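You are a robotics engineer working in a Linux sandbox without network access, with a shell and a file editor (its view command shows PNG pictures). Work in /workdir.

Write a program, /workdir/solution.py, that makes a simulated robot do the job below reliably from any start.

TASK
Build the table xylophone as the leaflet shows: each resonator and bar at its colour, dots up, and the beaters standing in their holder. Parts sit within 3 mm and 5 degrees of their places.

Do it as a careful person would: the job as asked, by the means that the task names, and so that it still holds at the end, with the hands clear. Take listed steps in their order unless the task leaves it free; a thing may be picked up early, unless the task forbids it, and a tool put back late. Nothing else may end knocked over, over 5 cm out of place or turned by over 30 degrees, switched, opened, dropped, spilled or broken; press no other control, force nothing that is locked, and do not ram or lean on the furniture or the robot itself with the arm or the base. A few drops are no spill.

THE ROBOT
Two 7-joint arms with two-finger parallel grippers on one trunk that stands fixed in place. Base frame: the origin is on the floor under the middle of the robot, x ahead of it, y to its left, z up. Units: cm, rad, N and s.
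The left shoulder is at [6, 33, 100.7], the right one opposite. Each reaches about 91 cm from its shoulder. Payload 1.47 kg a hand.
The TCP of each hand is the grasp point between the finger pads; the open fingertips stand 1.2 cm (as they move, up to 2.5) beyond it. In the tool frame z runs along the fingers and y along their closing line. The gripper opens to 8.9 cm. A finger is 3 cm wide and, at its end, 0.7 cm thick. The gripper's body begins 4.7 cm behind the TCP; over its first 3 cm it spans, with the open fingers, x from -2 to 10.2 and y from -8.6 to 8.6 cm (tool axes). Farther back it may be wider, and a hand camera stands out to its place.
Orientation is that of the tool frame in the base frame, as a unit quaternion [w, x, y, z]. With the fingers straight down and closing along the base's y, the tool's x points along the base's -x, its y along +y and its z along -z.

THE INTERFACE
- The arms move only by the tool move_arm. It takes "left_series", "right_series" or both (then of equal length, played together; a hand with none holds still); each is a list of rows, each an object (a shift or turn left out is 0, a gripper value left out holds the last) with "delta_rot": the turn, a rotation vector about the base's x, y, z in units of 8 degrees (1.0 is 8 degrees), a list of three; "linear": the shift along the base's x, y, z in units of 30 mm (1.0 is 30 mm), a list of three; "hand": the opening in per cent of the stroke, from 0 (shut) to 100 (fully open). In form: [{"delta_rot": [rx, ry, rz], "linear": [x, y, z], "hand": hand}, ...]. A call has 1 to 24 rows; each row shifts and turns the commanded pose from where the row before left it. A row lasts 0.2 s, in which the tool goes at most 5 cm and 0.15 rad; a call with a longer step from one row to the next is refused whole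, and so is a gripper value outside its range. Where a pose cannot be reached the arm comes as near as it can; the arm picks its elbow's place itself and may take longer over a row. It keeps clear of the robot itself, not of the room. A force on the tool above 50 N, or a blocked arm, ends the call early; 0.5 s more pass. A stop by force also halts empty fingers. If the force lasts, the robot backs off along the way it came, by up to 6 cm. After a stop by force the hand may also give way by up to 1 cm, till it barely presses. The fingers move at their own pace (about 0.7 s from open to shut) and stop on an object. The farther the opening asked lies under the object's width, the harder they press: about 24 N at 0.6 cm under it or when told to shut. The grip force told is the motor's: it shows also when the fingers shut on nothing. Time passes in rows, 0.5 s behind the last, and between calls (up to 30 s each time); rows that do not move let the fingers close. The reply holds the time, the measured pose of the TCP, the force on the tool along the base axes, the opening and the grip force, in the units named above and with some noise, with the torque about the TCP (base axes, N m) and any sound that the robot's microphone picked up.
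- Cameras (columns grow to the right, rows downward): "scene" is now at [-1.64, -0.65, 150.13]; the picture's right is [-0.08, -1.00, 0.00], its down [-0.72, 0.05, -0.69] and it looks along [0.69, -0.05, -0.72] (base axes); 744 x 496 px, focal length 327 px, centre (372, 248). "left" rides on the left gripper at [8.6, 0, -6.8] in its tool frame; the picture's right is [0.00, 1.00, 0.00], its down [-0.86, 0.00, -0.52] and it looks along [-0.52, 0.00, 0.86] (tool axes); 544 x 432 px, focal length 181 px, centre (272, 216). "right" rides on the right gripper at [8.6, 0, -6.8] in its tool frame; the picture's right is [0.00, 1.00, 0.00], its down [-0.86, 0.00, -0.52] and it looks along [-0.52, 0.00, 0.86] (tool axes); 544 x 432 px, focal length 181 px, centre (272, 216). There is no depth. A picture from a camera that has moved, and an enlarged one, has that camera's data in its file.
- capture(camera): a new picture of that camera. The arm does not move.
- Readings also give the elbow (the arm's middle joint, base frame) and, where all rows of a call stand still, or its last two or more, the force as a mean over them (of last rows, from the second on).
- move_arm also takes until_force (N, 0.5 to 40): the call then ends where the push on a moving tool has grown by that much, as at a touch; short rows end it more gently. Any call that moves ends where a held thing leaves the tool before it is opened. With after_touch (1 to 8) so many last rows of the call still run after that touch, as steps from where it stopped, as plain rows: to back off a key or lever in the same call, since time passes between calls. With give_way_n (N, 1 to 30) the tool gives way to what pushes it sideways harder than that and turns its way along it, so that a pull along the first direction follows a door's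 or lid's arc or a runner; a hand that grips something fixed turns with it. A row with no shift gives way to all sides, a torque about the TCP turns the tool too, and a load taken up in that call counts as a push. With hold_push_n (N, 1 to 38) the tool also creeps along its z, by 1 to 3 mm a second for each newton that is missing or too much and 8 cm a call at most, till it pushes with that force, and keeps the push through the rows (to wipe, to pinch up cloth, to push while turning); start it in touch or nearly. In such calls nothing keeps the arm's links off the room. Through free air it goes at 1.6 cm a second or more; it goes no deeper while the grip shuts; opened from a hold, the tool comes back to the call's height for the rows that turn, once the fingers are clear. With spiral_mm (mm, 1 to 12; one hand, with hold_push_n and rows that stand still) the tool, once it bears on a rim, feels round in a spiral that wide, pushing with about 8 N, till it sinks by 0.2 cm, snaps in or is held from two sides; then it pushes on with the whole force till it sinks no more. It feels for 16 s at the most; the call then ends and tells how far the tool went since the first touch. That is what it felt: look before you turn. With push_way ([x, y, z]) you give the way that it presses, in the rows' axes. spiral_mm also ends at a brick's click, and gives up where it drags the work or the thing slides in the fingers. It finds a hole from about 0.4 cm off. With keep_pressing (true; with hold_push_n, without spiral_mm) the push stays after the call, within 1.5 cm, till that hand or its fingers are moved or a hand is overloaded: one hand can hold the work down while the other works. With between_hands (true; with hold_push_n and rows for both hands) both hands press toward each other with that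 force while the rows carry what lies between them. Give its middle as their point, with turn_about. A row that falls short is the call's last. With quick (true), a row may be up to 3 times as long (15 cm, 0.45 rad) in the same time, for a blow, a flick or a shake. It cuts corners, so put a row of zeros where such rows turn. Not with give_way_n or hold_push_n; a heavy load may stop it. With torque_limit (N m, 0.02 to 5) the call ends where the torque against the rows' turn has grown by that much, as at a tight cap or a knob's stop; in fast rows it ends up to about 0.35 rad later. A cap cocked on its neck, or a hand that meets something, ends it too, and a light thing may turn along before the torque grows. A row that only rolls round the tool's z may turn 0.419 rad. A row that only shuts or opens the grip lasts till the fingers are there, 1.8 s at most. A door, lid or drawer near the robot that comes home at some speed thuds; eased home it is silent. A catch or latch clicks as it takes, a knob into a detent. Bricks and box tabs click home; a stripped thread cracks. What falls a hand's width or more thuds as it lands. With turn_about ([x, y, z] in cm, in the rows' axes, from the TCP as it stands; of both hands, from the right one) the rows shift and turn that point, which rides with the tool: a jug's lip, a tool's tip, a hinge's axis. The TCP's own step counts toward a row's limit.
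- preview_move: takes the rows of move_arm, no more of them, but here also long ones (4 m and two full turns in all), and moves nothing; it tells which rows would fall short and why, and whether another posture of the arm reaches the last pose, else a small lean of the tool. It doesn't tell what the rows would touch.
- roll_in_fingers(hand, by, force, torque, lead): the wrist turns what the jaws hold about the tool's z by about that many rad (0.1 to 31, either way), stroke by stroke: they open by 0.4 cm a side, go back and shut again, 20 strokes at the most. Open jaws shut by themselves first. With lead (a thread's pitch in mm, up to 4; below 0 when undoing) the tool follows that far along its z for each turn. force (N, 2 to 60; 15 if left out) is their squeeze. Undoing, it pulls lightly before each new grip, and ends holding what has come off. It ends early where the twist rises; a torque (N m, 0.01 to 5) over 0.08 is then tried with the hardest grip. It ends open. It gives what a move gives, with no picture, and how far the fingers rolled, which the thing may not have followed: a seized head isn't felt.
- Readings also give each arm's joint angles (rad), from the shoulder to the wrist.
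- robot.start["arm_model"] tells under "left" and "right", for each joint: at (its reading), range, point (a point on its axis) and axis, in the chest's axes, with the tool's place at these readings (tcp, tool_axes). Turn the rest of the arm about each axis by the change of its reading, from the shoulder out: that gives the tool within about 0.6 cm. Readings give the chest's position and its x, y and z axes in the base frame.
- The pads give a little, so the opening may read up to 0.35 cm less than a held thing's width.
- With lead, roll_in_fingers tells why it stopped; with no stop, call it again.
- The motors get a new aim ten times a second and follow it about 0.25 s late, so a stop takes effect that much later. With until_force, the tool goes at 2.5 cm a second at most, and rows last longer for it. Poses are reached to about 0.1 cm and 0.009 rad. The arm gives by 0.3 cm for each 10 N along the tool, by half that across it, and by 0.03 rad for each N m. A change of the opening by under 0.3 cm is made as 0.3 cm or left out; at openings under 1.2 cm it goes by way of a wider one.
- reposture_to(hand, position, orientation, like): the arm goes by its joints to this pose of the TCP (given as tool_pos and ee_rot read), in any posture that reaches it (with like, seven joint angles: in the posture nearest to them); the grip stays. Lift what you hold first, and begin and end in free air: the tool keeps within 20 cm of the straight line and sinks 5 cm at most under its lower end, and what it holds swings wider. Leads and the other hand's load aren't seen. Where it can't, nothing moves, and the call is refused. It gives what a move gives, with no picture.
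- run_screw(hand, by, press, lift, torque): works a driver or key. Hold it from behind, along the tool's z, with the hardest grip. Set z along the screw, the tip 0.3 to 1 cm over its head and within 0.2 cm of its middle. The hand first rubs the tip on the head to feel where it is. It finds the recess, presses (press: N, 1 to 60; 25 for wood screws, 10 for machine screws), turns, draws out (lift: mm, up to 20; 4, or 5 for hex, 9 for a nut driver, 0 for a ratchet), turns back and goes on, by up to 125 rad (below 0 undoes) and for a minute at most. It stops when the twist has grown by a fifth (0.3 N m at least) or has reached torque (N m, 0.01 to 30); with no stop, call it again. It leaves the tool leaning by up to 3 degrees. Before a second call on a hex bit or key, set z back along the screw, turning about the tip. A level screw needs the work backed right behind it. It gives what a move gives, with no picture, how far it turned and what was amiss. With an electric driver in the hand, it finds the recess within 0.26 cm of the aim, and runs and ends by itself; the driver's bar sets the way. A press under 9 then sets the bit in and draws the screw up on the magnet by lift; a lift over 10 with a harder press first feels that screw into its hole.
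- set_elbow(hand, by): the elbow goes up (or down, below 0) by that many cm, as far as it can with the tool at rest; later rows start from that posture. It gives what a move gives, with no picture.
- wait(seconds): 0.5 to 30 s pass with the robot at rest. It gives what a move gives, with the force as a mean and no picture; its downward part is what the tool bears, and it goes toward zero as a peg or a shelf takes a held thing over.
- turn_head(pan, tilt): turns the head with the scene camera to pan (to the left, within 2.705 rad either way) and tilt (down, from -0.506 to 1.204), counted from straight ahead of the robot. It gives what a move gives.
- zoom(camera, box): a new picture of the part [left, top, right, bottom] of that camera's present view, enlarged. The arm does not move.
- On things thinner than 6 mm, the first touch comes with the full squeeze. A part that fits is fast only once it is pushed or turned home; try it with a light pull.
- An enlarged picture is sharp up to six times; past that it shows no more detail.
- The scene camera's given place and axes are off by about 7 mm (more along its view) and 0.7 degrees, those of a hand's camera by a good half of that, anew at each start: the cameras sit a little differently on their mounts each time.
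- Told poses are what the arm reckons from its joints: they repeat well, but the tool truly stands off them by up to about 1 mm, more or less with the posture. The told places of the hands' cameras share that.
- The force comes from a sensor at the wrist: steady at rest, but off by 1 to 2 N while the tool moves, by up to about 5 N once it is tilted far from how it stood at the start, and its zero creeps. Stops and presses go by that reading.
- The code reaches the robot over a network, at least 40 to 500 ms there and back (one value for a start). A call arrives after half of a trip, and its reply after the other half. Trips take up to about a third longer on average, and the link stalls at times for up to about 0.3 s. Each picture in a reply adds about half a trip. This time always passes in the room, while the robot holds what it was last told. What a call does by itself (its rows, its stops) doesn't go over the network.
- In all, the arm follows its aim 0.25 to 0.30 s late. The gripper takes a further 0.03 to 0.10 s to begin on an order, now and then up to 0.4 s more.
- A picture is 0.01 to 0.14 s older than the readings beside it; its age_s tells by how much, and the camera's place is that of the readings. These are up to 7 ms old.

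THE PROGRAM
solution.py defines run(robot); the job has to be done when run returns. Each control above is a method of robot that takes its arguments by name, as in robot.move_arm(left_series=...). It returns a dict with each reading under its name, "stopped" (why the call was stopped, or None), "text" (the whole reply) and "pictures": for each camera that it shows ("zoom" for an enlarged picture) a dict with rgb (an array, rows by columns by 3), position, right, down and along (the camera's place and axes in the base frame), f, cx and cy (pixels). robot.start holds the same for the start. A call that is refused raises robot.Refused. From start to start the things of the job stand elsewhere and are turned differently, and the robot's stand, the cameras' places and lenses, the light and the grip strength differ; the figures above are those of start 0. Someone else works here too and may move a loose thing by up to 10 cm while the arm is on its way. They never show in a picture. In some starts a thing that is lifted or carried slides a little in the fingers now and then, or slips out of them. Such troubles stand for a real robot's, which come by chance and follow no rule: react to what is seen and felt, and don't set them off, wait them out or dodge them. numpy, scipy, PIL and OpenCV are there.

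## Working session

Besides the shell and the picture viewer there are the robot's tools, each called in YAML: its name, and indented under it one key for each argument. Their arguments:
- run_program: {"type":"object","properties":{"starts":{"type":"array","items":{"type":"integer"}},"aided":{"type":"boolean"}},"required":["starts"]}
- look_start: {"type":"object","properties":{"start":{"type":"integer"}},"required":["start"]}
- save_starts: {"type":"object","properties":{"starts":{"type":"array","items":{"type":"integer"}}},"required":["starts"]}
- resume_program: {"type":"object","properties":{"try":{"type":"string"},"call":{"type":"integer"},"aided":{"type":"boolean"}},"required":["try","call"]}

Start 0 reads:
time_s: 0.0
left_tool_pos: [54.93, 32.23, 103.32]
left_ee_rot: [0.001, -0.002, 1.0, -0.001]
left_contact_force: [0.0, 0.0, 0.0]
left_wrist_torque: [0.0, 0.0, 0.0]
left_width: 8.87
left_finger_force: 0.0
left_joint angles: [1.854, -0.707, -1.408, 1.763, -0.696, 1.527, -2.609]
left_elbow: [16.12, 49.21, 123.49]
right_tool_pos: [43.47, -15.9, 106.92]
right_ee_rot: [0.001, -0.001, 1.0, 0.0]
right_contact_force: [0.0, 0.0, 0.0]
right_wrist_torque: [0.0, 0.0, 0.0]
right_width: 8.87
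right_finger_force: 0.1
right_joint angles: [1.491, -0.396, -0.876, 1.979, -0.304, 1.431, -2.443]
right_elbow: [9.4, -41.48, 128.99]
chest position: [0.02, -0.0, 100.71]
chest axes: [[1.0, 0.0004, 0.0], [-0.0004, 1.0, 0.0], [0.0, 0.0, 1.0]]
head pan, tilt: [-0.075, 0.808]
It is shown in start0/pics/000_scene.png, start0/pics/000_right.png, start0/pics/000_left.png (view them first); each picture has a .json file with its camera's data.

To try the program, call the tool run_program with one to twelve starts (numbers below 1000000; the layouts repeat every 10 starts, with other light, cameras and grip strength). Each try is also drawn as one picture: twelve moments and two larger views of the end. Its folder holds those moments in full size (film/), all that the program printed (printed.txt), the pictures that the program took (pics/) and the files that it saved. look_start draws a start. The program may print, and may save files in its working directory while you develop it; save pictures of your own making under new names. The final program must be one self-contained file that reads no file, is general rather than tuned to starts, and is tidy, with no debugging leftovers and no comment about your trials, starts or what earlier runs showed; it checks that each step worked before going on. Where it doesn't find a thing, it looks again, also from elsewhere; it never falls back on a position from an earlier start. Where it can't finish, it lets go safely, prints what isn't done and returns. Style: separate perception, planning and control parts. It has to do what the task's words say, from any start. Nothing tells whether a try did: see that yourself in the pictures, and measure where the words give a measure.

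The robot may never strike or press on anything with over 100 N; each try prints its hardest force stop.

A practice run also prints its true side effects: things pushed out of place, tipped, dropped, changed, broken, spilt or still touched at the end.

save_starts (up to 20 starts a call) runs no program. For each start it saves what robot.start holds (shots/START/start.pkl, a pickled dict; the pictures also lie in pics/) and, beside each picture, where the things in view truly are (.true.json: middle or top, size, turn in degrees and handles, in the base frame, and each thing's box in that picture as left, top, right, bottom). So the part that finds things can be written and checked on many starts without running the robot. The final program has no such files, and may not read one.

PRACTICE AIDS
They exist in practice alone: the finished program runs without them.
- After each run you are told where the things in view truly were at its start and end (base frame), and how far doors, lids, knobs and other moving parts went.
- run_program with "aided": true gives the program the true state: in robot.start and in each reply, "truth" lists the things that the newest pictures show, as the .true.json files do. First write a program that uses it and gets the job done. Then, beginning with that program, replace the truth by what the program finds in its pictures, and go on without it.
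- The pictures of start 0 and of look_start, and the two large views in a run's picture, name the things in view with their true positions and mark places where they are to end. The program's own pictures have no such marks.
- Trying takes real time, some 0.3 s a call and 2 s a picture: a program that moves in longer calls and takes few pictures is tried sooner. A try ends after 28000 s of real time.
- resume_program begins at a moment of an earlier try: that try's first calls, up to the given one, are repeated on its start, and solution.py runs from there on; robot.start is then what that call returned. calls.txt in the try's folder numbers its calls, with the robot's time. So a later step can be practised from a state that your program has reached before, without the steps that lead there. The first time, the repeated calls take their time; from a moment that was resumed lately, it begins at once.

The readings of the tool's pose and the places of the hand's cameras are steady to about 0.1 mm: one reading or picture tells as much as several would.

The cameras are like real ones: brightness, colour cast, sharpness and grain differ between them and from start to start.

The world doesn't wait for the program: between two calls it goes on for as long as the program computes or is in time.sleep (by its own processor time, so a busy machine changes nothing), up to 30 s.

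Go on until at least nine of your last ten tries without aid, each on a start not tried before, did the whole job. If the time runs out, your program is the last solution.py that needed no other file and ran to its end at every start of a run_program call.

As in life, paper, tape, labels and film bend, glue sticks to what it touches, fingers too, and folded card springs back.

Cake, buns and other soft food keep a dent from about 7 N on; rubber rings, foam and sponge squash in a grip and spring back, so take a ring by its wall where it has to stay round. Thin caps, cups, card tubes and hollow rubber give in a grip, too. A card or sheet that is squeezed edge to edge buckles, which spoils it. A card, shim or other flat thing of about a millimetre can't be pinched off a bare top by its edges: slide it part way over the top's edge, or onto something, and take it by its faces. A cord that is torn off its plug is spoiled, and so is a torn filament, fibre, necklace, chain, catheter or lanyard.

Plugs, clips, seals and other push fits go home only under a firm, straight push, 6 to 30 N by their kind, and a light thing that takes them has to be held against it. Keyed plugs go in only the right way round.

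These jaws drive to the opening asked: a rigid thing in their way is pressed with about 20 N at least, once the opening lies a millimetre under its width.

```bash
cd /workdir; ls -laR . | head -50; cat start0/pics/*.json; nproc; free -g; python3 -c "import sys, numpy, scipy, cv2, PIL; print(sys.version, numpy.__version__, scipy.__version__, cv2.__version__, PIL.__version__)"
```

```text
.:
total 16
drwxr-xr-x  4 agent agent 4096 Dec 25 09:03 .
drwxr-xr-x 22 root  root  4096 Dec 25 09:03 ..
drwxr-xr-x  2 agent agent 4096 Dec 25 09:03 pics
drwxr-xr-x  3 agent agent 4096 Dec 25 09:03 start0

./pics:
total 8
drwxr-xr-x 2 agent agent 4096 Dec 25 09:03 .
drwxr-xr-x 4 agent agent 4096 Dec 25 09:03 ..

./start0:
total 12
drwxr-xr-x 3 agent agent 4096 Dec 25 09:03 .
drwxr-xr-x 4 agent agent 4096 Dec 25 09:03 ..
drwxr-xr-x 2 agent agent 4096 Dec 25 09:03 pics

./start0/pics:
total 1256
drwxr-xr-x 2 agent agent   4096 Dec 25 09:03 .
drwxr-xr-x 3 agent agent   4096 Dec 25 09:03 ..
-rw-r--r-- 1 agent agent    192 Jan  1  1970 000_left.json
-rw-r--r-- 1 agent agent 357954 Jan  1  1970 000_left.png
-rw-r--r-- 1 agent agent    192 Jan  1  1970 000_right.json
-rw-r--r-- 1 agent agent 357457 Jan  1  1970 000_right.png
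-rw-r--r-- 1 agent agent    196 Jan  1  1970 000_scene.json
-rw-r--r-- 1 agent agent 543253 Jan  1  1970 000_scene.png
{"position": [46.26, 32.17, 110.1], "right": [-0.0033, 1.0, -0.0004], "down": [0.8549, 0.003, 0.5189], "along": [0.5189, 0.0013, -0.8549], "f": 181.3, "cx": 272.0, "cy": 216.0, "age_s": 0.019}{"position": [34.68, -15.96, 113.72], "right": [-0.0013, 1.0, 0.0016], "down": [0.8547, 0.0003, 0.519], "along": [0.519, 0.0021, -0.8547], "f": 181.3, "cx": 272.0, "cy": 216.0, "age_s": 0.033}{"position": [-1.64, -0.65, 150.13], "right": [-0.0754, -0.9972, 0.0], "down": [-0.7209, 0.0545, -0.6909], "along": [0.6889, -0.0521, -0.723], "f": 327.1, "cx": 372.0, "cy": 248.0, "age_s": 0.031}2
               total        used        free      shared  buff/cache   available
Mem:               3           0           3           0           0           3
Swap:              0           0           0
3.13.15 (main, Aug  5 2026, 12:25:43) [GCC 15.3.0] 2.3.5 1.16.1 4.12.0 12.3.0
```

View /workdir/start0/pics/000_scene.png

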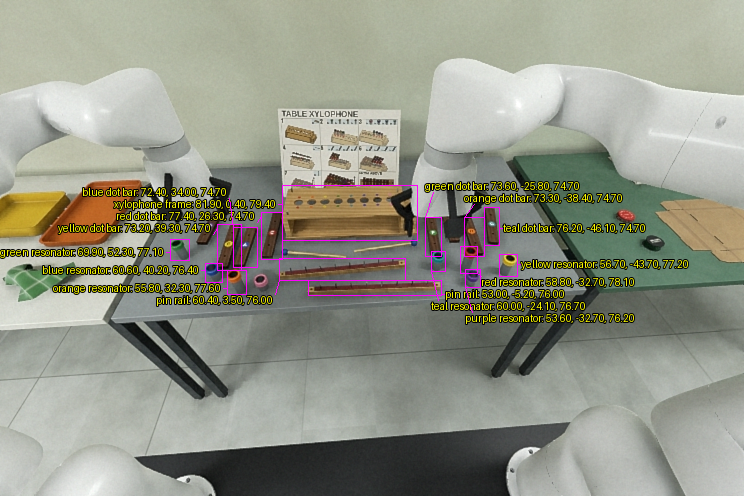

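View /workdir/start0/pics/000_right.png

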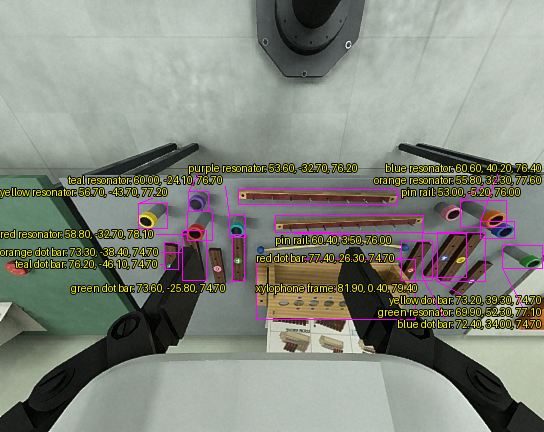

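View /workdir/start0/pics/000_left.png

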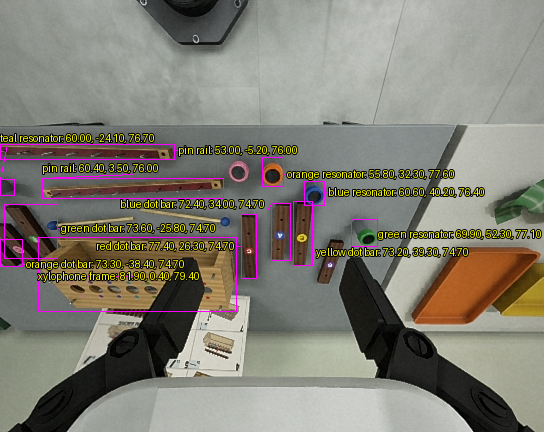

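save_starts:
  starts: [0,1,2,3,4,5,6,7,8,9,10,11,12,13,14,15,16,17,18,19]

```text
shots/0: start.pkl, pics/000_scene.true.json, pics/000_right.true.json, pics/000_left.true.json
shots/1: start.pkl, pics/000_scene.true.json, pics/000_right.true.json, pics/000_left.true.json
shots/2: start.pkl, pics/000_scene.true.json, pics/000_right.true.json, pics/000_left.true.json
shots/3: start.pkl, pics/000_scene.true.json, pics/000_right.true.json, pics/000_left.true.json
shots/4: start.pkl, pics/000_scene.true.json, pics/000_right.true.json, pics/000_left.true.json
shots/5: start.pkl, pics/000_scene.true.json, pics/000_right.true.json, pics/000_left.true.json
shots/6: start.pkl, pics/000_scene.true.json, pics/000_right.true.json, pics/000_left.true.json
shots/7: start.pkl, pics/000_scene.true.json, pics/000_right.true.json, pics/000_left.true.json
shots/8: start.pkl, pics/000_scene.true.json, pics/000_right.true.json, pics/000_left.true.json
shots/9: start.pkl, pics/000_scene.true.json, pics/000_right.true.json, pics/000_left.true.json
shots/10: start.pkl, pics/000_scene.true.json, pics/000_right.true.json, pics/000_left.true.json
shots/11: start.pkl, pics/000_scene.true.json, pics/000_right.true.json, pics/000_left.true.json
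shots/12: start.pkl, pics/000_scene.true.json, pics/000_right.true.json, pics/000_left.true.json
shots/13: start.pkl, pics/000_scene.true.json, pics/000_right.true.json, pics/000_left.true.json
shots/14: start.pkl, pics/000_scene.true.json, pics/000_right.true.json, pics/000_left.true.json
shots/15: start.pkl, pics/000_scene.true.json, pics/000_right.true.json, pics/000_left.true.json
shots/16: start.pkl, pics/000_scene.true.json, pics/000_right.true.json, pics/000_left.true.json
shots/17: start.pkl, pics/000_scene.true.json, pics/000_right.true.json, pics/000_left.true.json
shots/18: start.pkl, pics/000_scene.true.json, pics/000_right.true.json, pics/000_left.true.json
shots/19: start.pkl, pics/000_scene.true.json, pics/000_right.true.json, pics/000_left.true.json
```

look_start:
  start: 1

```text
time_s: 0.0
left_tool_pos: [42.2, 19.06, 106.33]
left_ee_rot: [-0.001, -0.001, 1.0, 0.001]
left_contact_force: [0.0, 0.0, 0.0]
left_wrist_torque: [0.0, 0.0, 0.0]
left_width: 8.89
left_finger_force: 0.0
left_joint angles: [1.026, -0.37, -0.546, 2.073, -0.192, 1.395, -2.595]
left_elbow: [5.0, 39.91, 129.62]
right_tool_pos: [38.14, -8.87, 110.17]
right_ee_rot: [0.0, 0.0, 1.0, 0.0]
right_contact_force: [0.0, 0.0, 0.0]
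right_wrist_torque: [0.0, 0.0, 0.0]
right_width: 8.89
right_finger_force: 0.0
right_joint angles: [0.817, -0.255, -0.147, 1.918, -0.037, 1.477, -2.463]
right_elbow: [4.9, -35.3, 130.41]
chest position: [0.0, -0.02, 100.71]
chest axes: [[1.0, 0.0, 0.0], [0.0, 1.0, 0.0], [0.0, 0.0, 1.0]]
head pan, tilt: [-0.031, 0.81]
pictures: runs/002_start1/pics/000_scene.png, runs/002_start1/pics/000_right.png, runs/002_start1/pics/000_left.png
```

```bash
cd /workdir; ls shots/0 shots/0/pics; python3 - <<'E'
import json,pickle
for c in ['scene','left','right']:
    d=json.load(open(f'shots/0/pics/000_{c}.true.json'))
    print(c, type(d))
    if isinstance(d,dict):
        for k,v in d.items(): print(k,v)
    else:
        for x in d: print(x)
s=pickle.load(open('shots/0/start.pkl','rb'))
for k,v in s.items():
    if k!='pictures': print(k,':',v)
for k,v in s['pictures'].items():
    print(k,{a:(b if a!='rgb' else b.shape) for a,b in v.items()})
E
```

```text
shots/0:
pics
start.pkl

shots/0/pics:
000_left.json
000_left.png
000_left.true.json
000_right.json
000_right.png
000_right.true.json
000_scene.json
000_scene.png
000_scene.true.json
scene <class 'dict'>
time_s 0.0
things [{'name': 'xylophone frame', 'centre': [81.9, 0.4, 79.4], 'size': [42.4, 15.6, 10.7], 'yaw': -91.0, 'tilt': 0, 'foot_top_z': [74.0, 84.7], 'box': [282, 185, 417, 240]}, {'name': 'pin rail', 'centre': [53.0, -5.2, 76.0], 'size': [36.8, 1.6, 4.1], 'yaw': -92.0, 'tilt': 0, 'foot_top_z': [74.0, 78.1], 'box': [308, 280, 441, 295]}, {'name': 'pin rail', 'centre': [60.4, 3.5, 76.0], 'size': [36.8, 1.6, 4.1], 'yaw': -87.0, 'tilt': 0, 'foot_top_z': [74.0, 78.1], 'box': [279, 258, 405, 280]}, {'name': 'red resonator', 'centre': [58.8, -32.7, 78.1], 'size': [3.5, 3.3, 8.2], 'yaw': 87.0, 'tilt': 0, 'foot_top_z': [74.0, 82.2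], 'box': [460, 246, 477, 273]}, {'name': 'red dot bar', 'centre': [77.4, 26.3, 74.7], 'size': [3.2, 20.0, 1.4], 'yaw': -92.0, 'tilt': 0, 'foot_top_z': [74.0, 75.4], 'box': [261, 212, 282, 259]}, {'name': 'orange resonator', 'centre': [55.8, 32.3, 77.6], 'size': [3.5, 3.3, 7.3], 'yaw': 85.0, 'tilt': 0, 'foot_top_z': [74.0, 81.3], 'box': [227, 270, 246, 294]}, {'name': 'orange dot bar', 'centre': [73.3, -38.4, 74.7], 'size': [3.2, 19.2, 1.4], 'yaw': -93.0, 'tilt': 0, 'foot_top_z': [74.0, 75.4], 'box': [464, 217, 484, 256]}, {'name': 'yellow resonator', 'centre': [56.7, -43.7, 77.2], 'size': [3.5, 3.3, 6.5], 'yaw': 75.0, 'tilt': 0, 'foot_top_z': [74.0, 80.5], 'box': [499, 254, 517, 276]}, {'name': 'yellow dot bar', 'centre': [73.2, 39.3, 74.7], 'size': [3.2, 18.4, 1.4], 'yaw': -90.0, 'tilt': 0, 'foot_top_z': [74.0, 75.4], 'box': [217, 224, 241, 270]}, {'name': 'green resonator', 'centre': [69.9, 52.3, 77.1], 'size': [3.5, 3.3, 6.1], 'yaw': 105.0, 'tilt': 0, 'foot_top_z': [74.0, 80.1], 'box': [170, 239, 189, 260]}, {'name': 'green dot bar', 'centre': [73.6, -25.8, 74.7], 'size': [3.2, 17.6, 1.4], 'yaw': -95.0, 'tilt': 0, 'foot_top_z': [74.0, 75.4], 'box': [425, 217, 441, 256]}, {'name': 'teal resonator', 'centre': [60.0, -24.1, 76.7], 'size': [3.5, 3.3, 5.4], 'yaw': 120.0, 'tilt': 0, 'foot_top_z': [74.0, 79.4], 'box': [431, 251, 445, 271]}, {'name': 'teal dot bar', 'centre': [76.2, -46.1, 74.7], 'size': [3.2, 16.8, 1.4], 'yaw': -104.0, 'tilt': 0, 'foot_top_z': [74.0, 75.4], 'box': [484, 207, 499, 245]}, {'name': 'blue resonator', 'centre': [60.6, 40.2, 76.4], 'size': [3.5, 3.3, 4.8], 'yaw': 91.0, 'tilt': 0, 'foot_top_z': [74.0, 78.8], 'box': [205, 263, 222, 282]}, {'name': 'blue dot bar', 'centre': [72.4, 34.0, 74.7], 'size': [3.2, 16.0, 1.4], 'yaw': -94.0, 'tilt': 0, 'foot_top_z':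 [74.0, 75.4], 'box': [233, 227, 257, 267]}, {'name': 'purple resonator', 'centre': [53.6, -32.7, 76.2], 'size': [3.5, 3.3, 4.3], 'yaw': 93.0, 'tilt': 0, 'foot_top_z': [74.0, 78.3], 'box': [465, 269, 480, 287]}]
left <class 'dict'>
time_s 0.0
things [{'name': 'xylophone frame', 'centre': [81.9, 0.4, 79.4], 'size': [42.4, 15.6, 10.7], 'yaw': -91.0, 'tilt': 0, 'foot_top_z': [74.0, 84.7], 'box': [38, 237, 236, 311]}, {'name': 'pin rail', 'centre': [53.0, -5.2, 76.0], 'size': [36.8, 1.6, 4.1], 'yaw': -92.0, 'tilt': 0, 'foot_top_z': [74.0, 78.1], 'box': [0, 144, 174, 159]}, {'name': 'pin rail', 'centre': [60.4, 3.5, 76.0], 'size': [36.8, 1.6, 4.1], 'yaw': -87.0, 'tilt': 0, 'foot_top_z': [74.0, 78.1], 'box': [42, 178, 223, 198]}, {'name': 'red resonator', 'centre': [58.8, -32.7, 78.1], 'size': [3.5, 3.3, 8.2], 'yaw': 87.0, 'tilt': 0, 'foot_top_z': [74.0, 82.2]}, {'name': 'red dot bar', 'centre': [77.4, 26.3, 74.7], 'size': [3.2, 20.0, 1.4], 'yaw': -92.0, 'tilt': 0, 'foot_top_z': [74.0, 75.4], 'box': [241, 214, 256, 278]}, {'name': 'orange resonator', 'centre': [55.8, 32.3, 77.6], 'size': [3.5, 3.3, 7.3], 'yaw': 85.0, 'tilt': 0, 'foot_top_z': [74.0, 81.3], 'box': [262, 157, 283, 186]}, {'name': 'orange dot bar', 'centre': [73.3, -38.4, 74.7], 'size': [3.2, 19.2, 1.4], 'yaw': -93.0, 'tilt': 0, 'foot_top_z': [74.0, 75.4], 'box': [0, 239, 22, 266]}, {'name': 'yellow resonator', 'centre': [56.7, -43.7, 77.2], 'size': [3.5, 3.3, 6.5], 'yaw': 75.0, 'tilt': 0, 'foot_top_z': [74.0, 80.5]}, {'name': 'yellow dot bar', 'centre': [73.2, 39.3, 74.7], 'size': [3.2, 18.4, 1.4], 'yaw': -90.0, 'tilt': 0, 'foot_top_z': [74.0, 75.4], 'box': [293, 201, 312, 265]}, {'name': 'green resonator', 'centre': [69.9, 52.3, 77.1], 'size': [3.5, 3.3, 6.1], 'yaw': 105.0, 'tilt': 0, 'foot_top_z': [74.0, 80.1],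 'box': [351, 219, 377, 246]}, {'name': 'green dot bar', 'centre': [73.6, -25.8, 74.7], 'size': [3.2, 17.6, 1.4], 'yaw': -95.0, 'tilt': 0, 'foot_top_z': [74.0, 75.4], 'box': [4, 204, 57, 258]}, {'name': 'teal resonator', 'centre': [60.0, -24.1, 76.7], 'size': [3.5, 3.3, 5.4], 'yaw': 120.0, 'tilt': 0, 'foot_top_z': [74.0, 79.4], 'box': [0, 179, 14, 195]}, {'name': 'teal dot bar', 'centre': [76.2, -46.1, 74.7], 'size': [3.2, 16.8, 1.4], 'yaw': -104.0, 'tilt': 0, 'foot_top_z': [74.0, 75.4]}, {'name': 'blue resonator', 'centre': [60.6, 40.2, 76.4], 'size': [3.5, 3.3, 4.8], 'yaw': 91.0, 'tilt': 0, 'foot_top_z': [74.0, 78.8], 'box': [304, 181, 324, 205]}, {'name': 'blue dot bar', 'centre': [72.4, 34.0, 74.7], 'size': [3.2, 16.0, 1.4], 'yaw': -94.0, 'tilt': 0, 'foot_top_z': [74.0, 75.4], 'box': [271, 203, 290, 260]}, {'name': 'purple resonator', 'centre': [53.6, -32.7, 76.2], 'size': [3.5, 3.3, 4.3], 'yaw': 93.0, 'tilt': 0, 'foot_top_z': [74.0, 78.3]}]
right <class 'dict'>
time_s 0.0
things [{'name': 'xylophone frame', 'centre': [81.9, 0.4, 79.4], 'size': [42.4, 15.6, 10.7], 'yaw': -91.0, 'tilt': 0, 'foot_top_z': [74.0, 84.7], 'box': [256, 259, 415, 319]}, {'name': 'pin rail', 'centre': [53.0, -5.2, 76.0], 'size': [36.8, 1.6, 4.1], 'yaw': -92.0, 'tilt': 0, 'foot_top_z': [74.0, 78.1], 'box': [238, 189, 397, 204]}, {'name': 'pin rail', 'centre': [60.4, 3.5, 76.0], 'size': [36.8, 1.6, 4.1], 'yaw': -87.0, 'tilt': 0, 'foot_top_z': [74.0, 78.1], 'box': [275, 215, 423, 232]}, {'name': 'red resonator', 'centre': [58.8, -32.7, 78.1], 'size': [3.5, 3.3, 8.2], 'yaw': 87.0, 'tilt': 0, 'foot_top_z': [74.0, 82.2], 'box': [187, 211, 212, 240]}, {'name': 'red dot bar', 'centre': [77.4, 26.3, 74.7], 'size': [3.2, 20.0, 1.4], 'yaw': -92.0, 'tilt': 0, 'foot_top_z': [74.0, 75.4], 'box': [401, 241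, 432, 280]}, {'name': 'orange resonator', 'centre': [55.8, 32.3, 77.6], 'size': [3.5, 3.3, 7.3], 'yaw': 85.0, 'tilt': 0, 'foot_top_z': [74.0, 81.3], 'box': [460, 200, 506, 227]}, {'name': 'orange dot bar', 'centre': [73.3, -38.4, 74.7], 'size': [3.2, 19.2, 1.4], 'yaw': -93.0, 'tilt': 0, 'foot_top_z': [74.0, 75.4], 'box': [182, 230, 206, 280]}, {'name': 'yellow resonator', 'centre': [56.7, -43.7, 77.2], 'size': [3.5, 3.3, 6.5], 'yaw': 75.0, 'tilt': 0, 'foot_top_z': [74.0, 80.5], 'box': [138, 203, 167, 228]}, {'name': 'yellow dot bar', 'centre': [73.2, 39.3, 74.7], 'size': [3.2, 18.4, 1.4], 'yaw': -90.0, 'tilt': 0, 'foot_top_z': [74.0, 75.4], 'box': [437, 232, 485, 281]}, {'name': 'green resonator', 'centre': [69.9, 52.3, 77.1], 'size': [3.5, 3.3, 6.1], 'yaw': 105.0, 'tilt': 0, 'foot_top_z': [74.0, 80.1], 'box': [502, 245, 542, 268]}, {'name': 'green dot bar', 'centre': [73.6, -25.8, 74.7], 'size': [3.2, 17.6, 1.4], 'yaw': -95.0, 'tilt': 0, 'foot_top_z': [74.0, 75.4], 'box': [232, 234, 244, 281]}, {'name': 'teal resonator', 'centre': [60.0, -24.1, 76.7], 'size': [3.5, 3.3, 5.4], 'yaw': 120.0, 'tilt': 0, 'foot_top_z': [74.0, 79.4], 'box': [229, 215, 245, 237]}, {'name': 'teal dot bar', 'centre': [76.2, -46.1, 74.7], 'size': [3.2, 16.8, 1.4], 'yaw': -104.0, 'tilt': 0, 'foot_top_z': [74.0, 75.4], 'box': [164, 242, 178, 269]}, {'name': 'blue resonator', 'centre': [60.6, 40.2, 76.4], 'size': [3.5, 3.3, 4.8], 'yaw': 91.0, 'tilt': 0, 'foot_top_z': [74.0, 78.8], 'box': [480, 221, 514, 238]}, {'name': 'blue dot bar', 'centre': [72.4, 34.0, 74.7], 'size': [3.2, 16.0, 1.4], 'yaw': -94.0, 'tilt': 0, 'foot_top_z': [74.0, 75.4], 'box': [422, 233, 466, 277]}, {'name': 'purple resonator', 'centre': [53.6, -32.7, 76.2], 'size': [3.5, 3.3, 4.3], 'yaw': 93.0, 'tilt': 0, 'foot_top_z': [74.0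, 78.3], 'box': [188, 191, 208, 211]}]
stopped : None
text : time_s: 0.0
left_tool_pos: [54.93, 32.23, 103.32]
left_ee_rot: [0.001, -0.002, 1.0, -0.001]
left_contact_force: [0.0, 0.0, 0.0]
left_wrist_torque: [0.0, 0.0, 0.0]
left_width: 8.87
left_finger_force: 0.0
left_joint angles: [1.854, -0.707, -1.408, 1.763, -0.696, 1.527, -2.609]
left_elbow: [16.12, 49.21, 123.49]
right_tool_pos: [43.47, -15.9, 106.92]
right_ee_rot: [0.001, -0.001, 1.0, 0.0]
right_contact_force: [0.0, 0.0, 0.0]
right_wrist_torque: [0.0, 0.0, 0.0]
right_width: 8.87
right_finger_force: 0.1
right_joint angles: [1.491, -0.396, -0.876, 1.979, -0.304, 1.431, -2.443]
right_elbow: [9.4, -41.48, 128.99]
chest position: [0.02, -0.0, 100.71]
chest axes: [[1.0, 0.0004, 0.0], [-0.0004, 1.0, 0.0], [0.0, 0.0, 1.0]]
head pan, tilt: [-0.075, 0.808]
time_s : 0.0
left_tool_pos : [54.93, 32.23, 103.32]
left_ee_rot : [0.001, -0.002, 1.0, -0.001]
left_contact_force : [0.0, 0.0, 0.0]
left_wrist_torque : [0.0, 0.0, 0.0]
left_width : 8.87
left_finger_force : 0.0
left_joint angles : [1.854, -0.707, -1.408, 1.763, -0.696, 1.527, -2.609]
left_elbow : [16.12, 49.21, 123.49]
right_tool_pos : [43.47, -15.9, 106.92]
right_ee_rot : [0.001, -0.001, 1.0, 0.0]
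right_contact_force : [0.0, 0.0, 0.0]
right_wrist_torque : [0.0, 0.0, 0.0]
right_width : 8.87
right_finger_force : 0.1
right_joint angles : [1.491, -0.396, -0.876, 1.979, -0.304, 1.431, -2.443]
right_elbow : [9.4, -41.48, 128.99]
chest position : [0.02, -0.0, 100.71]
chest axes : [[1.0, 0.0004, 0.0], [-0.0004, 1.0, 0.0], [0.0, 0.0, 1.0]]
head pan, tilt : [-0.075, 0.808]
arm_model : {'left': {'at': [1.85389, -0.70738, -1.40918, 1.76313, -0.69674, 1.52699, -2.60874], 'range': [[-3.05433, 3.05433], [-2.02458, 2.05949], [-3.05433, 3.05433], [-0.05236, 3.15905], [-3.05433, 3.05433], [-1.65806, 3.10669], [-3.05433, 3.05433]], 'point': [[6.0, 33.0, 0.0], [6.0, 33.0, 0.0], [11.32, 51.28, 22.27], [16.11, 49.22, 22.82], [48.37, 36.08, 27.3], [48.37, 36.08, 27.3], [54.94, 32.23, 17.61]], 'axis': [[0.0, 0.0, -1.0], [0.9602, -0.2793, 0.0], [-0.1815, -0.624, -0.7601], [0.364, 0.6754, -0.6414], [-0.862, 0.5051, 0.0426], [0.5056, 0.8628, -0.0004], [-0.0009, 0.001, 1.0]], 'slides': [False, False, False, False, False, False, False], 'tcp': [54.95, 32.22, 2.63], 'tool_axes': [[-1.0, -0.0028, -0.0009], [-0.0028, 1.0, -0.001], [0.0009, -0.001, -1.0]]}, 'right': {'at': [1.49086, -0.39671, -0.87563, 1.97851, -0.30456, 1.43047, -2.44346], 'range': [[-3.05433, 3.05433], [-2.02458, 2.05949], [-3.05433, 3.05433], [-0.05236, 3.15905], [-3.05433, 3.05433], [-1.65806, 3.10669], [-3.05433, 3.05433]], 'point': [[6.0, -33.0, 0.0], [6.0, -33.0, 0.0], [5.1, -44.28, 27.02], [9.36, -41.51, 28.32], [37.61, -20.82, 30.9], [37.61, -20.82, 30.9], [43.44, -15.92, 21.21]], 'axis': [[0.0, 0.0, 1.0], [-0.9968, 0.0798, 0.0], [-0.0308, -0.3851, 0.9224], [-0.5819, 0.7572, 0.2967], [0.7583, 0.637, -0.1385], [-0.6432, 0.7657, -0.0002], [0.0011, 0.0007, -1.0]], 'slides': [False, False, False, False, False, False, False],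 'tcp': [43.46, -15.91, 6.23], 'tool_axes': [[-1.0, -0.0006, -0.0011], [-0.0006, 1.0, 0.0007], [0.0011, 0.0007, -1.0]]}}
scene {'position': array([ -1.64,  -0.65, 150.13]), 'right': array([-0.0754, -0.9972,  0.    ]), 'down': array([-0.7209,  0.0545, -0.6909]), 'along': array([ 0.6889, -0.0521, -0.723 ]), 'f': 327.1, 'cx': 372.0, 'cy': 248.0, 'age_s': 0.031, 'rgb': (496, 744, 3)}
right {'position': array([ 34.68, -15.96, 113.72]), 'right': array([-0.0013,  1.    ,  0.0016]), 'down': array([8.547e-01, 3.000e-04, 5.190e-01]), 'along': array([ 0.519 ,  0.0021, -0.8547]), 'f': 181.3, 'cx': 272.0, 'cy': 216.0, 'age_s': 0.033, 'rgb': (432, 544, 3)}
left {'position': array([ 46.26,  32.17, 110.1 ]), 'right': array([-3.3e-03,  1.0e+00, -4.0e-04]), 'down': array([0.8549, 0.003 , 0.5189]), 'along': array([ 0.5189,  0.0013, -0.8549]), 'f': 181.3, 'cx': 272.0, 'cy': 216.0, 'age_s': 0.019, 'rgb': (432, 544, 3)}
```

View /workdir/runs/002_start1/pics/000_scene.png

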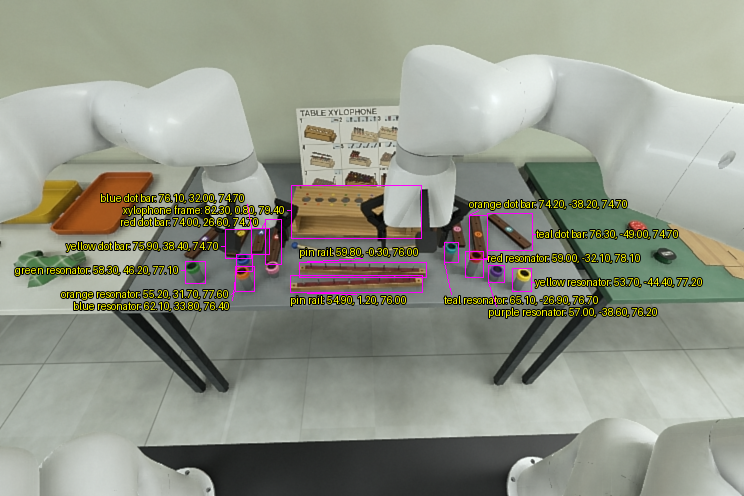

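```bash
cd /workdir; cat > solution.py <<'E'
import numpy as np
def run(robot):
    r=robot.move_arm(left_series=[{"linear":[0,1.2,0.3]}]*5,right_series=[{"linear":[0,-1.5,0.3]}]*5)
    print(r['text']); print(r.keys(), r['pictures'].keys())
    r=robot.capture(camera='scene')
    print(r['text'])
    r=robot.zoom(camera='scene',box=[275,105,405,190])
    print(r['text']); print({k:(v if k!='rgb' else v.shape) for k,v in r['pictures']['zoom'].items()})
    robot.zoom(camera='scene',box=[270,170,430,300])
    robot.zoom(camera='scene',box=[160,190,300,300])
    robot.zoom(camera='scene',box=[410,190,540,300])
E
python3 - <<'E'
import json,pickle
import numpy as np
for s in range(20):
    d=json.load(open(f'/workdir/shots/{s}/pics/000_scene.true.json'))
    print(s, ' | '.join(f"{t['name'].replace(' resonator','R').replace(' dot bar','B')} {t['centre']} {t['yaw']}"+(f" T{t['tilt']}" if t['tilt'] else '') for t in d['things']))
E
```

```text
0 xylophone frame [81.9, 0.4, 79.4] -91.0 | pin rail [53.0, -5.2, 76.0] -92.0 | pin rail [60.4, 3.5, 76.0] -87.0 | redR [58.8, -32.7, 78.1] 87.0 | redB [77.4, 26.3, 74.7] -92.0 | orangeR [55.8, 32.3, 77.6] 85.0 | orangeB [73.3, -38.4, 74.7] -93.0 | yellowR [56.7, -43.7, 77.2] 75.0 | yellowB [73.2, 39.3, 74.7] -90.0 | greenR [69.9, 52.3, 77.1] 105.0 | greenB [73.6, -25.8, 74.7] -95.0 | tealR [60.0, -24.1, 76.7] 120.0 | tealB [76.2, -46.1, 74.7] -104.0 | blueR [60.6, 40.2, 76.4] 91.0 | blueB [72.4, 34.0, 74.7] -94.0 | purpleR [53.6, -32.7, 76.2] 93.0
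1 xylophone frame [82.3, 0.8, 79.4] -92.0 | pin rail [54.9, 1.2, 76.0] -88.0 | pin rail [59.8, -0.3, 76.0] -93.0 | redR [59.0, -32.1, 78.1] 69.0 | redB [74.0, 26.6, 74.7] -91.0 | orangeR [55.2, 31.7, 77.6] 94.0 | orangeB [74.2, -38.2, 74.7] -98.0 | yellowR [53.7, -44.4, 77.2] 98.0 | yellowB [75.9, 38.4, 74.7] -96.0 | greenR [58.3, 46.2, 77.1] 126.0 | greenB [79.3, -25.8, 74.7] -94.0 | tealR [65.1, -26.9, 76.7] 73.0 | tealB [76.3, -49.0, 74.7] -63.0 | blueR [62.1, 33.8, 76.4] 55.0 | blueB [76.1, 32.0, 74.7] -90.0 | purpleR [57.0, -38.6, 76.2] 109.0
2 xylophone frame [77.9, 1.2, 79.4] -93.0 | pin rail [51.8, -0.8, 76.0] -90.0 | pin rail [60.6, 1.9, 76.0] -92.0 | redR [57.0, -31.4, 78.1] 95.0 | redB [73.2, 27.0, 74.7] -91.0 | orangeR [54.1, 32.4, 77.6] 88.0 | orangeB [74.2, -39.1, 74.7] -92.0 | yellowR [55.2, -46.1, 77.2] 82.0 | yellowB [76.0, 38.5, 74.7] -86.0 | greenR [54.3, 46.0, 77.1] 54.0 | greenB [75.8, -26.2, 74.7] -89.0 | tealR [57.4, -19.9, 76.7] 94.0 | tealB [78.0, -49.0, 74.7] -121.0 | blueR [60.9, 37.5, 76.4] 93.0 | blueB [76.7, 32.6, 74.7] -87.0 | purpleR [59.0, -38.6, 76.2] 76.0
3 xylophone frame [78.9, -0.9, 79.4] -85.0 | pin rail [56.2, 0.0, 76.0] -89.0 | pin rail [60.4, -0.1, 76.0] -88.0 | redR [57.8, -32.7, 78.1] 76.0 | redB [73.1, 26.6, 74.7] -94.0 | orangeR [67.0, 33.3, 77.6] 94.0 | orangeB [77.5, -38.9, 74.7] -91.0 | yellowR [60.1, -48.3, 77.2] 114.0 | yellowB [72.7, 38.3, 74.7] -90.0 | greenR [53.2, 36.8, 77.1] 102.0 | greenB [75.0, -26.4, 74.7] -86.0 | tealR [61.2, -26.3, 76.7] 101.0 | tealB [75.9, -45.0, 74.7] -96.0 | blueR [57.7, 42.7, 76.4] 73.0 | blueB [83.5, 33.0, 74.7] -89.0 | purpleR [61.8, -39.7, 76.2] 61.0
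4 xylophone frame [83.5, 0.2, 79.4] -91.0 | pin rail [54.2, -10.5, 76.0] -89.0 | pin rail [60.0, 0.9, 76.0] -86.0 | redR [57.8, -32.8, 78.1] 89.0 | redB [75.0, 25.9, 74.7] -92.0 | orangeR [52.7, 26.6, 77.6] 96.0 | orangeB [73.2, -39.0, 74.7] -87.0 | yellowR [53.4, -45.1, 77.2] 85.0 | yellowB [79.2, 39.1, 74.7] -90.0 | greenR [53.0, 41.0, 77.1] 95.0 | greenB [73.2, -26.5, 74.7] -93.0 | tealR [59.6, -22.0, 76.7] 102.0 | tealB [70.7, -47.4, 74.7] -75.0 | blueR [60.4, 33.9, 76.4] 74.0 | blueB [73.1, 31.4, 74.7] -92.0 | purpleR [58.7, -42.3, 76.2] 83.0
5 xylophone frame [77.4, -0.8, 79.4] -90.0 | pin rail [55.1, -0.6, 76.0] -87.0 | pin rail [61.6, 0.5, 76.0] -90.0 | redR [53.2, -28.5, 78.1] 100.0 | redB [78.0, 26.2, 74.7] -94.0 | orangeR [62.2, 31.5, 77.6] 84.0 | orangeB [77.4, -37.2, 74.7] -91.0 | yellowR [58.5, -48.9, 77.2] 89.0 | yellowB [82.0, 38.3, 74.7] -97.0 | greenR [57.1, 49.1, 77.1] 63.0 | greenB [74.4, -25.9, 74.7] -88.0 | tealR [63.0, -32.6, 76.7] 114.0 | tealB [73.4, -47.0, 74.7] -102.0 | blueR [53.0, 29.5, 76.4] 85.0 | blueB [77.4, 32.0, 74.7] -90.0 | purpleR [56.0, -38.2, 76.2] 90.0
6 xylophone frame [78.8, -0.6, 79.4] -88.0 | pin rail [56.4, 2.7, 76.0] -89.0 | pin rail [61.3, -0.2, 76.0] -91.0 | redR [56.9, -31.1, 78.1] 91.0 | redB [75.8, 27.0, 74.7] -88.0 | orangeR [60.2, 31.4, 77.6] 93.0 | orangeB [76.6, -38.7, 74.7] -90.0 | yellowR [71.1, -53.0, 77.2] 75.0 | yellowB [75.8, 38.1, 74.7] -82.0 | greenR [58.8, 44.5, 77.1] 100.0 | greenB [78.0, -26.4, 74.7] -93.0 | tealR [56.2, -20.4, 76.7] 108.0 | tealB [77.8, -44.7, 74.7] -84.0 | blueR [61.3, 39.1, 76.4] 85.0 | blueB [75.0, 32.1, 74.7] -90.0 | purpleR [65.1, -45.1, 76.2] 78.0
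7 xylophone frame [78.7, 1.0, 79.4] -90.0 | pin rail [52.2, -3.0, 76.0] -89.0 | pin rail [58.3, -0.3, 76.0] -94.0 | redR [58.2, -32.8, 78.1] 84.0 | redB [74.6, 26.3, 74.7] -92.0 | orangeR [55.6, 33.0, 77.6] 81.0 | orangeB [77.3, -38.5, 74.7] -96.0 | yellowR [54.7, -44.7, 77.2] 96.0 | yellowB [71.6, 38.4, 74.7] -99.0 | greenR [57.0, 45.4, 77.1] 65.0 | greenB [73.2, -25.8, 74.7] -87.0 | tealR [60.6, -25.0, 76.7] 83.0 | tealB [74.3, -49.0, 74.7] -82.0 | blueR [58.1, 39.0, 76.4] 115.0 | blueB [75.0, 32.1, 74.7] -90.0 | purpleR [64.1, -39.4, 76.2] 87.0
8 xylophone frame [78.0, -1.1, 79.4] -89.0 | pin rail [54.9, 1.4, 76.0] -92.0 | pin rail [60.0, -0.5, 76.0] -91.0 | redR [56.2, -31.4, 78.1] 79.0 | redB [73.1, 27.0, 74.7] -92.0 | orangeR [61.4, 33.0, 77.6] 81.0 | orangeB [72.9, -37.9, 74.7] -96.0 | yellowR [66.5, -44.3, 77.2] 70.0 | yellowB [75.1, 38.3, 74.7] -89.0 | greenR [55.0, 45.6, 77.1] 92.0 | greenB [70.7, -26.6, 74.7] -88.0 | tealR [53.4, -23.9, 76.7] 82.0 | tealB [82.1, -48.4, 74.7] -92.0 | blueR [53.4, 34.7, 76.4] 102.0 | blueB [75.0, 32.1, 74.7] -90.0 | purpleR [57.5, -43.2, 76.2] 113.0
9 xylophone frame [82.7, 0.5, 79.4] -80.0 | pin rail [53.9, 0.5, 76.0] -83.0 | pin rail [60.4, -3.9, 76.0] -91.0 | redR [56.9, -31.4, 78.1] 105.0 | redB [75.0, 25.9, 74.7] -90.0 | orangeR [56.5, 33.0, 77.6] 82.0 | orangeB [74.2, -38.6, 74.7] -85.0 | yellowR [54.2, -44.7, 77.2] 79.0 | yellowB [76.0, 38.3, 74.7] -93.0 | greenR [63.0, 31.0, 77.1] 91.0 | greenB [73.7, -26.1, 74.7] -84.0 | tealR [54.5, -22.7, 76.7] 70.0 | tealB [73.6, -48.2, 74.7] -82.0 | blueR [53.3, 39.3, 76.4] 93.0 | blueB [75.9, 32.0, 74.7] -86.0 | purpleR [53.5, -37.8, 76.2] 115.0
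10 xylophone frame [81.9, 0.4, 79.4] -91.0 | pin rail [53.0, -5.2, 76.0] -92.0 | pin rail [60.4, 3.5, 76.0] -87.0 | redR [58.8, -32.7, 78.1] 87.0 | redB [77.4, 26.3, 74.7] -92.0 | orangeR [55.8, 32.3, 77.6] 85.0 | orangeB [73.3, -38.4, 74.7] -93.0 | yellowR [56.7, -43.7, 77.2] 75.0 | yellowB [73.2, 39.3, 74.7] -90.0 | greenR [69.9, 52.3, 77.1] 105.0 | greenB [73.6, -25.8, 74.7] -95.0 | tealR [60.0, -24.1, 76.7] 120.0 | tealB [76.2, -46.1, 74.7] -104.0 | blueR [60.6, 40.2, 76.4] 91.0 | blueB [72.4, 34.0, 74.7] -94.0 | purpleR [53.6, -32.7, 76.2] 93.0
11 xylophone frame [82.3, 0.8, 79.4] -92.0 | pin rail [54.9, 1.2, 76.0] -88.0 | pin rail [59.8, -0.3, 76.0] -93.0 | redR [59.1, -32.1, 78.1] 69.0 | redB [74.0, 26.7, 74.7] -91.0 | orangeR [55.2, 31.7, 77.6] 94.0 | orangeB [74.2, -38.2, 74.7] -98.0 | yellowR [53.8, -44.4, 77.2] 98.0 | yellowB [75.9, 38.4, 74.7] -96.0 | greenR [58.2, 46.2, 77.1] 126.0 | greenB [79.3, -25.8, 74.7] -94.0 | tealR [65.1, -26.8, 76.7] 73.0 | tealB [76.4, -49.0, 74.7] -63.0 | blueR [62.1, 33.8, 76.4] 55.0 | blueB [76.1, 32.0, 74.7] -90.0 | purpleR [57.0, -38.5, 76.2] 109.0
12 xylophone frame [77.9, 1.2, 79.4] -93.0 | pin rail [51.8, -0.8, 76.0] -90.0 | pin rail [60.6, 1.9, 76.0] -92.0 | redR [57.0, -31.4, 78.1] 95.0 | redB [73.2, 27.0, 74.7] -91.0 | orangeR [54.1, 32.4, 77.6] 88.0 | orangeB [74.2, -39.1, 74.7] -92.0 | yellowR [55.2, -46.1, 77.2] 82.0 | yellowB [76.0, 38.5, 74.7] -86.0 | greenR [54.3, 46.0, 77.1] 54.0 | greenB [75.8, -26.2, 74.7] -89.0 | tealR [57.4, -19.9, 76.7] 94.0 | tealB [78.0, -49.0, 74.7] -121.0 | blueR [60.9, 37.5, 76.4] 93.0 | blueB [76.7, 32.6, 74.7] -87.0 | purpleR [59.0, -38.6, 76.2] 76.0
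13 xylophone frame [78.9, -0.8, 79.4] -85.0 | pin rail [56.2, 0.0, 76.0] -89.0 | pin rail [60.4, 0.0, 76.0] -88.0 | redR [57.8, -32.7, 78.1] 76.0 | redB [73.1, 26.6, 74.7] -94.0 | orangeR [67.0, 33.4, 77.6] 94.0 | orangeB [77.6, -38.9, 74.7] -91.0 | yellowR [60.1, -48.2, 77.2] 114.0 | yellowB [72.7, 38.3, 74.7] -90.0 | greenR [53.2, 36.8, 77.1] 102.0 | greenB [75.0, -26.4, 74.7] -86.0 | tealR [61.3, -26.3, 76.7] 101.0 | tealB [75.9, -45.0, 74.7] -96.0 | blueR [57.7, 42.7, 76.4] 73.0 | blueB [83.5, 33.0, 74.7] -89.0 | purpleR [61.8, -39.7, 76.2] 61.0
14 xylophone frame [83.5, 0.2, 79.4] -91.0 | pin rail [54.2, -10.5, 76.0] -89.0 | pin rail [60.0, 0.9, 76.0] -86.0 | redR [57.8, -32.8, 78.1] 89.0 | redB [75.0, 25.9, 74.7] -92.0 | orangeR [52.7, 26.6, 77.6] 96.0 | orangeB [73.2, -39.0, 74.7] -87.0 | yellowR [53.4, -45.1, 77.2] 85.0 | yellowB [79.2, 39.1, 74.7] -90.0 | greenR [53.0, 41.0, 77.1] 95.0 | greenB [73.2, -26.5, 74.7] -93.0 | tealR [59.6, -22.0, 76.7] 102.0 | tealB [70.7, -47.4, 74.7] -75.0 | blueR [60.4, 33.9, 76.4] 74.0 | blueB [73.1, 31.4, 74.7] -92.0 | purpleR [58.7, -42.3, 76.2] 83.0
15 xylophone frame [77.4, -0.8, 79.4] -90.0 | pin rail [55.1, -0.6, 76.0] -87.0 | pin rail [61.6, 0.5, 76.0] -90.0 | redR [53.2, -28.5, 78.1] 100.0 | redB [78.0, 26.2, 74.7] -94.0 | orangeR [62.2, 31.5, 77.6] 84.0 | orangeB [77.4, -37.2, 74.7] -91.0 | yellowR [58.5, -48.9, 77.2] 89.0 | yellowB [82.0, 38.3, 74.7] -97.0 | greenR [57.1, 49.1, 77.1] 63.0 | greenB [74.4, -25.9, 74.7] -88.0 | tealR [63.0, -32.6, 76.7] 114.0 | tealB [73.4, -47.0, 74.7] -102.0 | blueR [53.0, 29.5, 76.4] 85.0 | blueB [77.4, 32.0, 74.7] -90.0 | purpleR [56.0, -38.2, 76.2] 90.0
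16 xylophone frame [78.8, -0.6, 79.4] -88.0 | pin rail [56.4, 2.7, 76.0] -89.0 | pin rail [61.3, -0.2, 76.0] -91.0 | redR [56.9, -31.1, 78.1] 91.0 | redB [75.8, 27.0, 74.7] -88.0 | orangeR [60.2, 31.4, 77.6] 93.0 | orangeB [76.6, -38.7, 74.7] -90.0 | yellowR [71.1, -53.0, 77.2] 75.0 | yellowB [75.8, 38.1, 74.7] -82.0 | greenR [58.8, 44.5, 77.1] 100.0 | greenB [78.0, -26.4, 74.7] -93.0 | tealR [56.2, -20.4, 76.7] 108.0 | tealB [77.8, -44.7, 74.7] -84.0 | blueR [61.3, 39.1, 76.4] 85.0 | blueB [75.0, 32.1, 74.7] -90.0 | purpleR [65.1, -45.1, 76.2] 78.0
17 xylophone frame [78.7, 1.0, 79.4] -90.0 | pin rail [52.2, -3.0, 76.0] -89.0 | pin rail [58.3, -0.3, 76.0] -94.0 | redR [58.2, -32.8, 78.1] 84.0 | redB [74.6, 26.3, 74.7] -92.0 | orangeR [55.6, 33.0, 77.6] 81.0 | orangeB [77.3, -38.5, 74.7] -96.0 | yellowR [54.7, -44.7, 77.2] 96.0 | yellowB [71.6, 38.4, 74.7] -99.0 | greenR [57.0, 45.4, 77.1] 65.0 | greenB [73.2, -25.8, 74.7] -87.0 | tealR [60.6, -25.0, 76.7] 83.0 | tealB [74.3, -49.0, 74.7] -82.0 | blueR [58.1, 39.0, 76.4] 115.0 | blueB [75.0, 32.1, 74.7] -90.0 | purpleR [64.1, -39.4, 76.2] 87.0
18 xylophone frame [78.0, -1.1, 79.4] -89.0 | pin rail [54.9, 1.4, 76.0] -92.0 | pin rail [60.0, -0.5, 76.0] -91.0 | redR [56.2, -31.4, 78.1] 79.0 | redB [73.1, 27.0, 74.7] -92.0 | orangeR [61.4, 33.0, 77.6] 81.0 | orangeB [72.9, -37.9, 74.7] -96.0 | yellowR [66.5, -44.3, 77.2] 70.0 | yellowB [75.1, 38.3, 74.7] -89.0 | greenR [55.0, 45.6, 77.1] 92.0 | greenB [70.7, -26.6, 74.7] -88.0 | tealR [53.4, -23.9, 76.7] 82.0 | tealB [82.1, -48.4, 74.7] -92.0 | blueR [53.4, 34.7, 76.4] 102.0 | blueB [75.0, 32.1, 74.7] -90.0 | purpleR [57.5, -43.2, 76.2] 113.0
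19 xylophone frame [82.7, 0.5, 79.4] -80.0 | pin rail [53.9, 0.5, 76.0] -83.0 | pin rail [60.4, -3.9, 76.0] -91.0 | redR [56.9, -31.4, 78.1] 105.0 | redB [75.0, 25.9, 74.7] -90.0 | orangeR [56.5, 33.0, 77.6] 82.0 | orangeB [74.2, -38.6, 74.7] -85.0 | yellowR [54.2, -44.8, 77.2] 79.0 | yellowB [76.0, 38.2, 74.7] -93.0 | greenR [63.0, 31.0, 77.1] 91.0 | greenB [73.7, -26.1, 74.7] -84.0 | tealR [54.5, -22.7, 76.7] 70.0 | tealB [73.6, -48.2, 74.7] -82.0 | blueR [53.3, 39.3, 76.4] 93.0 | blueB [75.9, 32.0, 74.7] -86.0 | purpleR [53.5, -37.8, 76.2] 115.0
```

run_program:
  starts: [0]
  aided: true

```text
start 0: the program ran to its end; ended at 4 s after 6 calls; force stops 0; side effects: none; picture: runs/003_start0/film.png
truly, at the start (base frame, cm): xylophone frame middle [81.9, 0.4, 79.4], turned -91.0 degrees; pin rail middle [53.0, -5.2, 76.0], turned -92.0 degrees; pin rail middle [60.4, 3.5, 76.0], turned -87.0 degrees; red resonator middle [58.8, -32.7, 78.1], turned 87.0 degrees; red dot bar middle [77.4, 26.3, 74.7], turned -92.0 degrees; orange resonator middle [55.8, 32.3, 77.6], turned 85.0 degrees; orange dot bar middle [73.3, -38.4, 74.7], turned -93.0 degrees; yellow resonator middle [56.7, -43.7, 77.2], turned 75.0 degrees; yellow dot bar middle [73.2, 39.3, 74.7], turned -90.0 degrees; green resonator middle [69.9, 52.3, 77.1], turned 105.0 degrees; green dot bar middle [73.6, -25.8, 74.7], turned -95.0 degrees; teal resonator middle [60.0, -24.1, 76.7], turned 120.0 degrees; teal dot bar middle [76.2, -46.1, 74.7], turned -104.0 degrees; blue resonator middle [60.6, 40.2, 76.4], turned 91.0 degrees; blue dot bar middle [72.4, 34.0, 74.7], turned -94.0 degrees; purple resonator middle [53.6, -32.7, 76.2], turned 93.0 degrees
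truly, at the end (base frame, cm): xylophone frame middle [81.9, 0.4, 79.4], turned -91.0 degrees; pin rail middle [53.0, -5.2, 76.0], turned -92.0 degrees; pin rail middle [60.4, 3.5, 76.0], turned -87.0 degrees; red resonator middle [58.8, -32.7, 78.1], turned 87.0 degrees; red dot bar middle [77.4, 26.3, 74.7], turned -92.0 degrees; orange resonator middle [55.8, 32.3, 77.6], turned 85.0 degrees; orange dot bar middle [73.3, -38.4, 74.7], turned -93.0 degrees; yellow resonator middle [56.7, -43.7, 77.2], turned 75.0 degrees; yellow dot bar middle [73.2, 39.3, 74.7], turned -90.0 degrees; green resonator middle [69.9, 52.3, 77.1], turned 105.0 degrees; green dot bar middle [73.6, -25.8, 74.7], turned -95.0 degrees; teal resonator middle [60.0, -24.1, 76.7], turned 120.0 degrees; teal dot bar middle [76.2, -46.1, 74.7], turned -104.0 degrees; blue resonator middle [60.6, 40.2, 76.4], turned 91.0 degrees; blue dot bar middle [72.4, 34.0, 74.7], turned -94.0 degrees; purple resonator middle [53.6, -32.7, 76.2], turned 93.0 degrees
time_s: 2.4
left_tool_pos: [54.91, 50.23, 107.82]
left_ee_rot: [0.001, -0.002, 1.0, -0.001]
left_contact_force: [0.0, -0.2, 0.0]
left_wrist_torque: [0.01, 0.0, 0.01]
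left_width: 8.87
left_finger_force: 0.1
left_joint angles: [1.705, -0.768, -1.447, 1.497, -0.768, 1.709, -2.965]
left_elbow: [13.8, 52.01, 122.21]
right_tool_pos: [43.53, -38.36, 111.42]
right_ee_rot: [0.001, -0.001, 1.0, 0.0]
right_contact_force: [0.0, 0.0, 0.1]
right_wrist_torque: [-0.01, 0.0, 0.0]
right_width: 8.87
right_finger_force: 0.1
right_joint angles: [1.23, -0.71, -0.901, 1.908, -0.541, 1.7, -2.754]
right_elbow: [4.3, -50.08, 124.98]
left joints allow a turn about the tool's z of: [0.175, -6.283]
right joints allow a turn about the tool's z of: [6.283, -0.873]
chest position: [0.01, -0.0, 100.71]
chest axes: [[1.0, 0.0, 0.0001], [0.0, 1.0, 0.0], [-0.0001, 0.0, 1.0]]
head pan, tilt: [-0.075, 0.808]
dict_keys(['stopped', 'text', 'time_s', 'left_tool_pos', 'left_ee_rot', 'left_contact_force', 'left_wrist_torque', 'left_width', 'left_finger_force', 'left_joint angles', 'left_elbow', 'right_tool_pos', 'right_ee_rot', 'right_contact_force', 'right_wrist_torque', 'right_width', 'right_finger_force', 'right_joint angles', 'right_elbow', "left joints allow a turn about the tool's z of", "right joints allow a turn about the tool's z of", 'chest position', 'chest axes', 'head pan, tilt', 'truth', 'pictures']) dict_keys([])
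taken
5.72 times; it has an f, cx and cy of its own
{'position': array([ -1.64,  -0.65, 150.13]), 'right': array([-0.0758, -0.9971,  0.    ]), 'down': array([-0.7209,  0.0548, -0.6909]), 'along': array([ 0.6889, -0.0524, -0.723 ]), 'f': 1871.8, 'cx': 555.1, 'cy': 823.2, 'age_s': 0.034, 'rgb': (496, 744, 3)}
```

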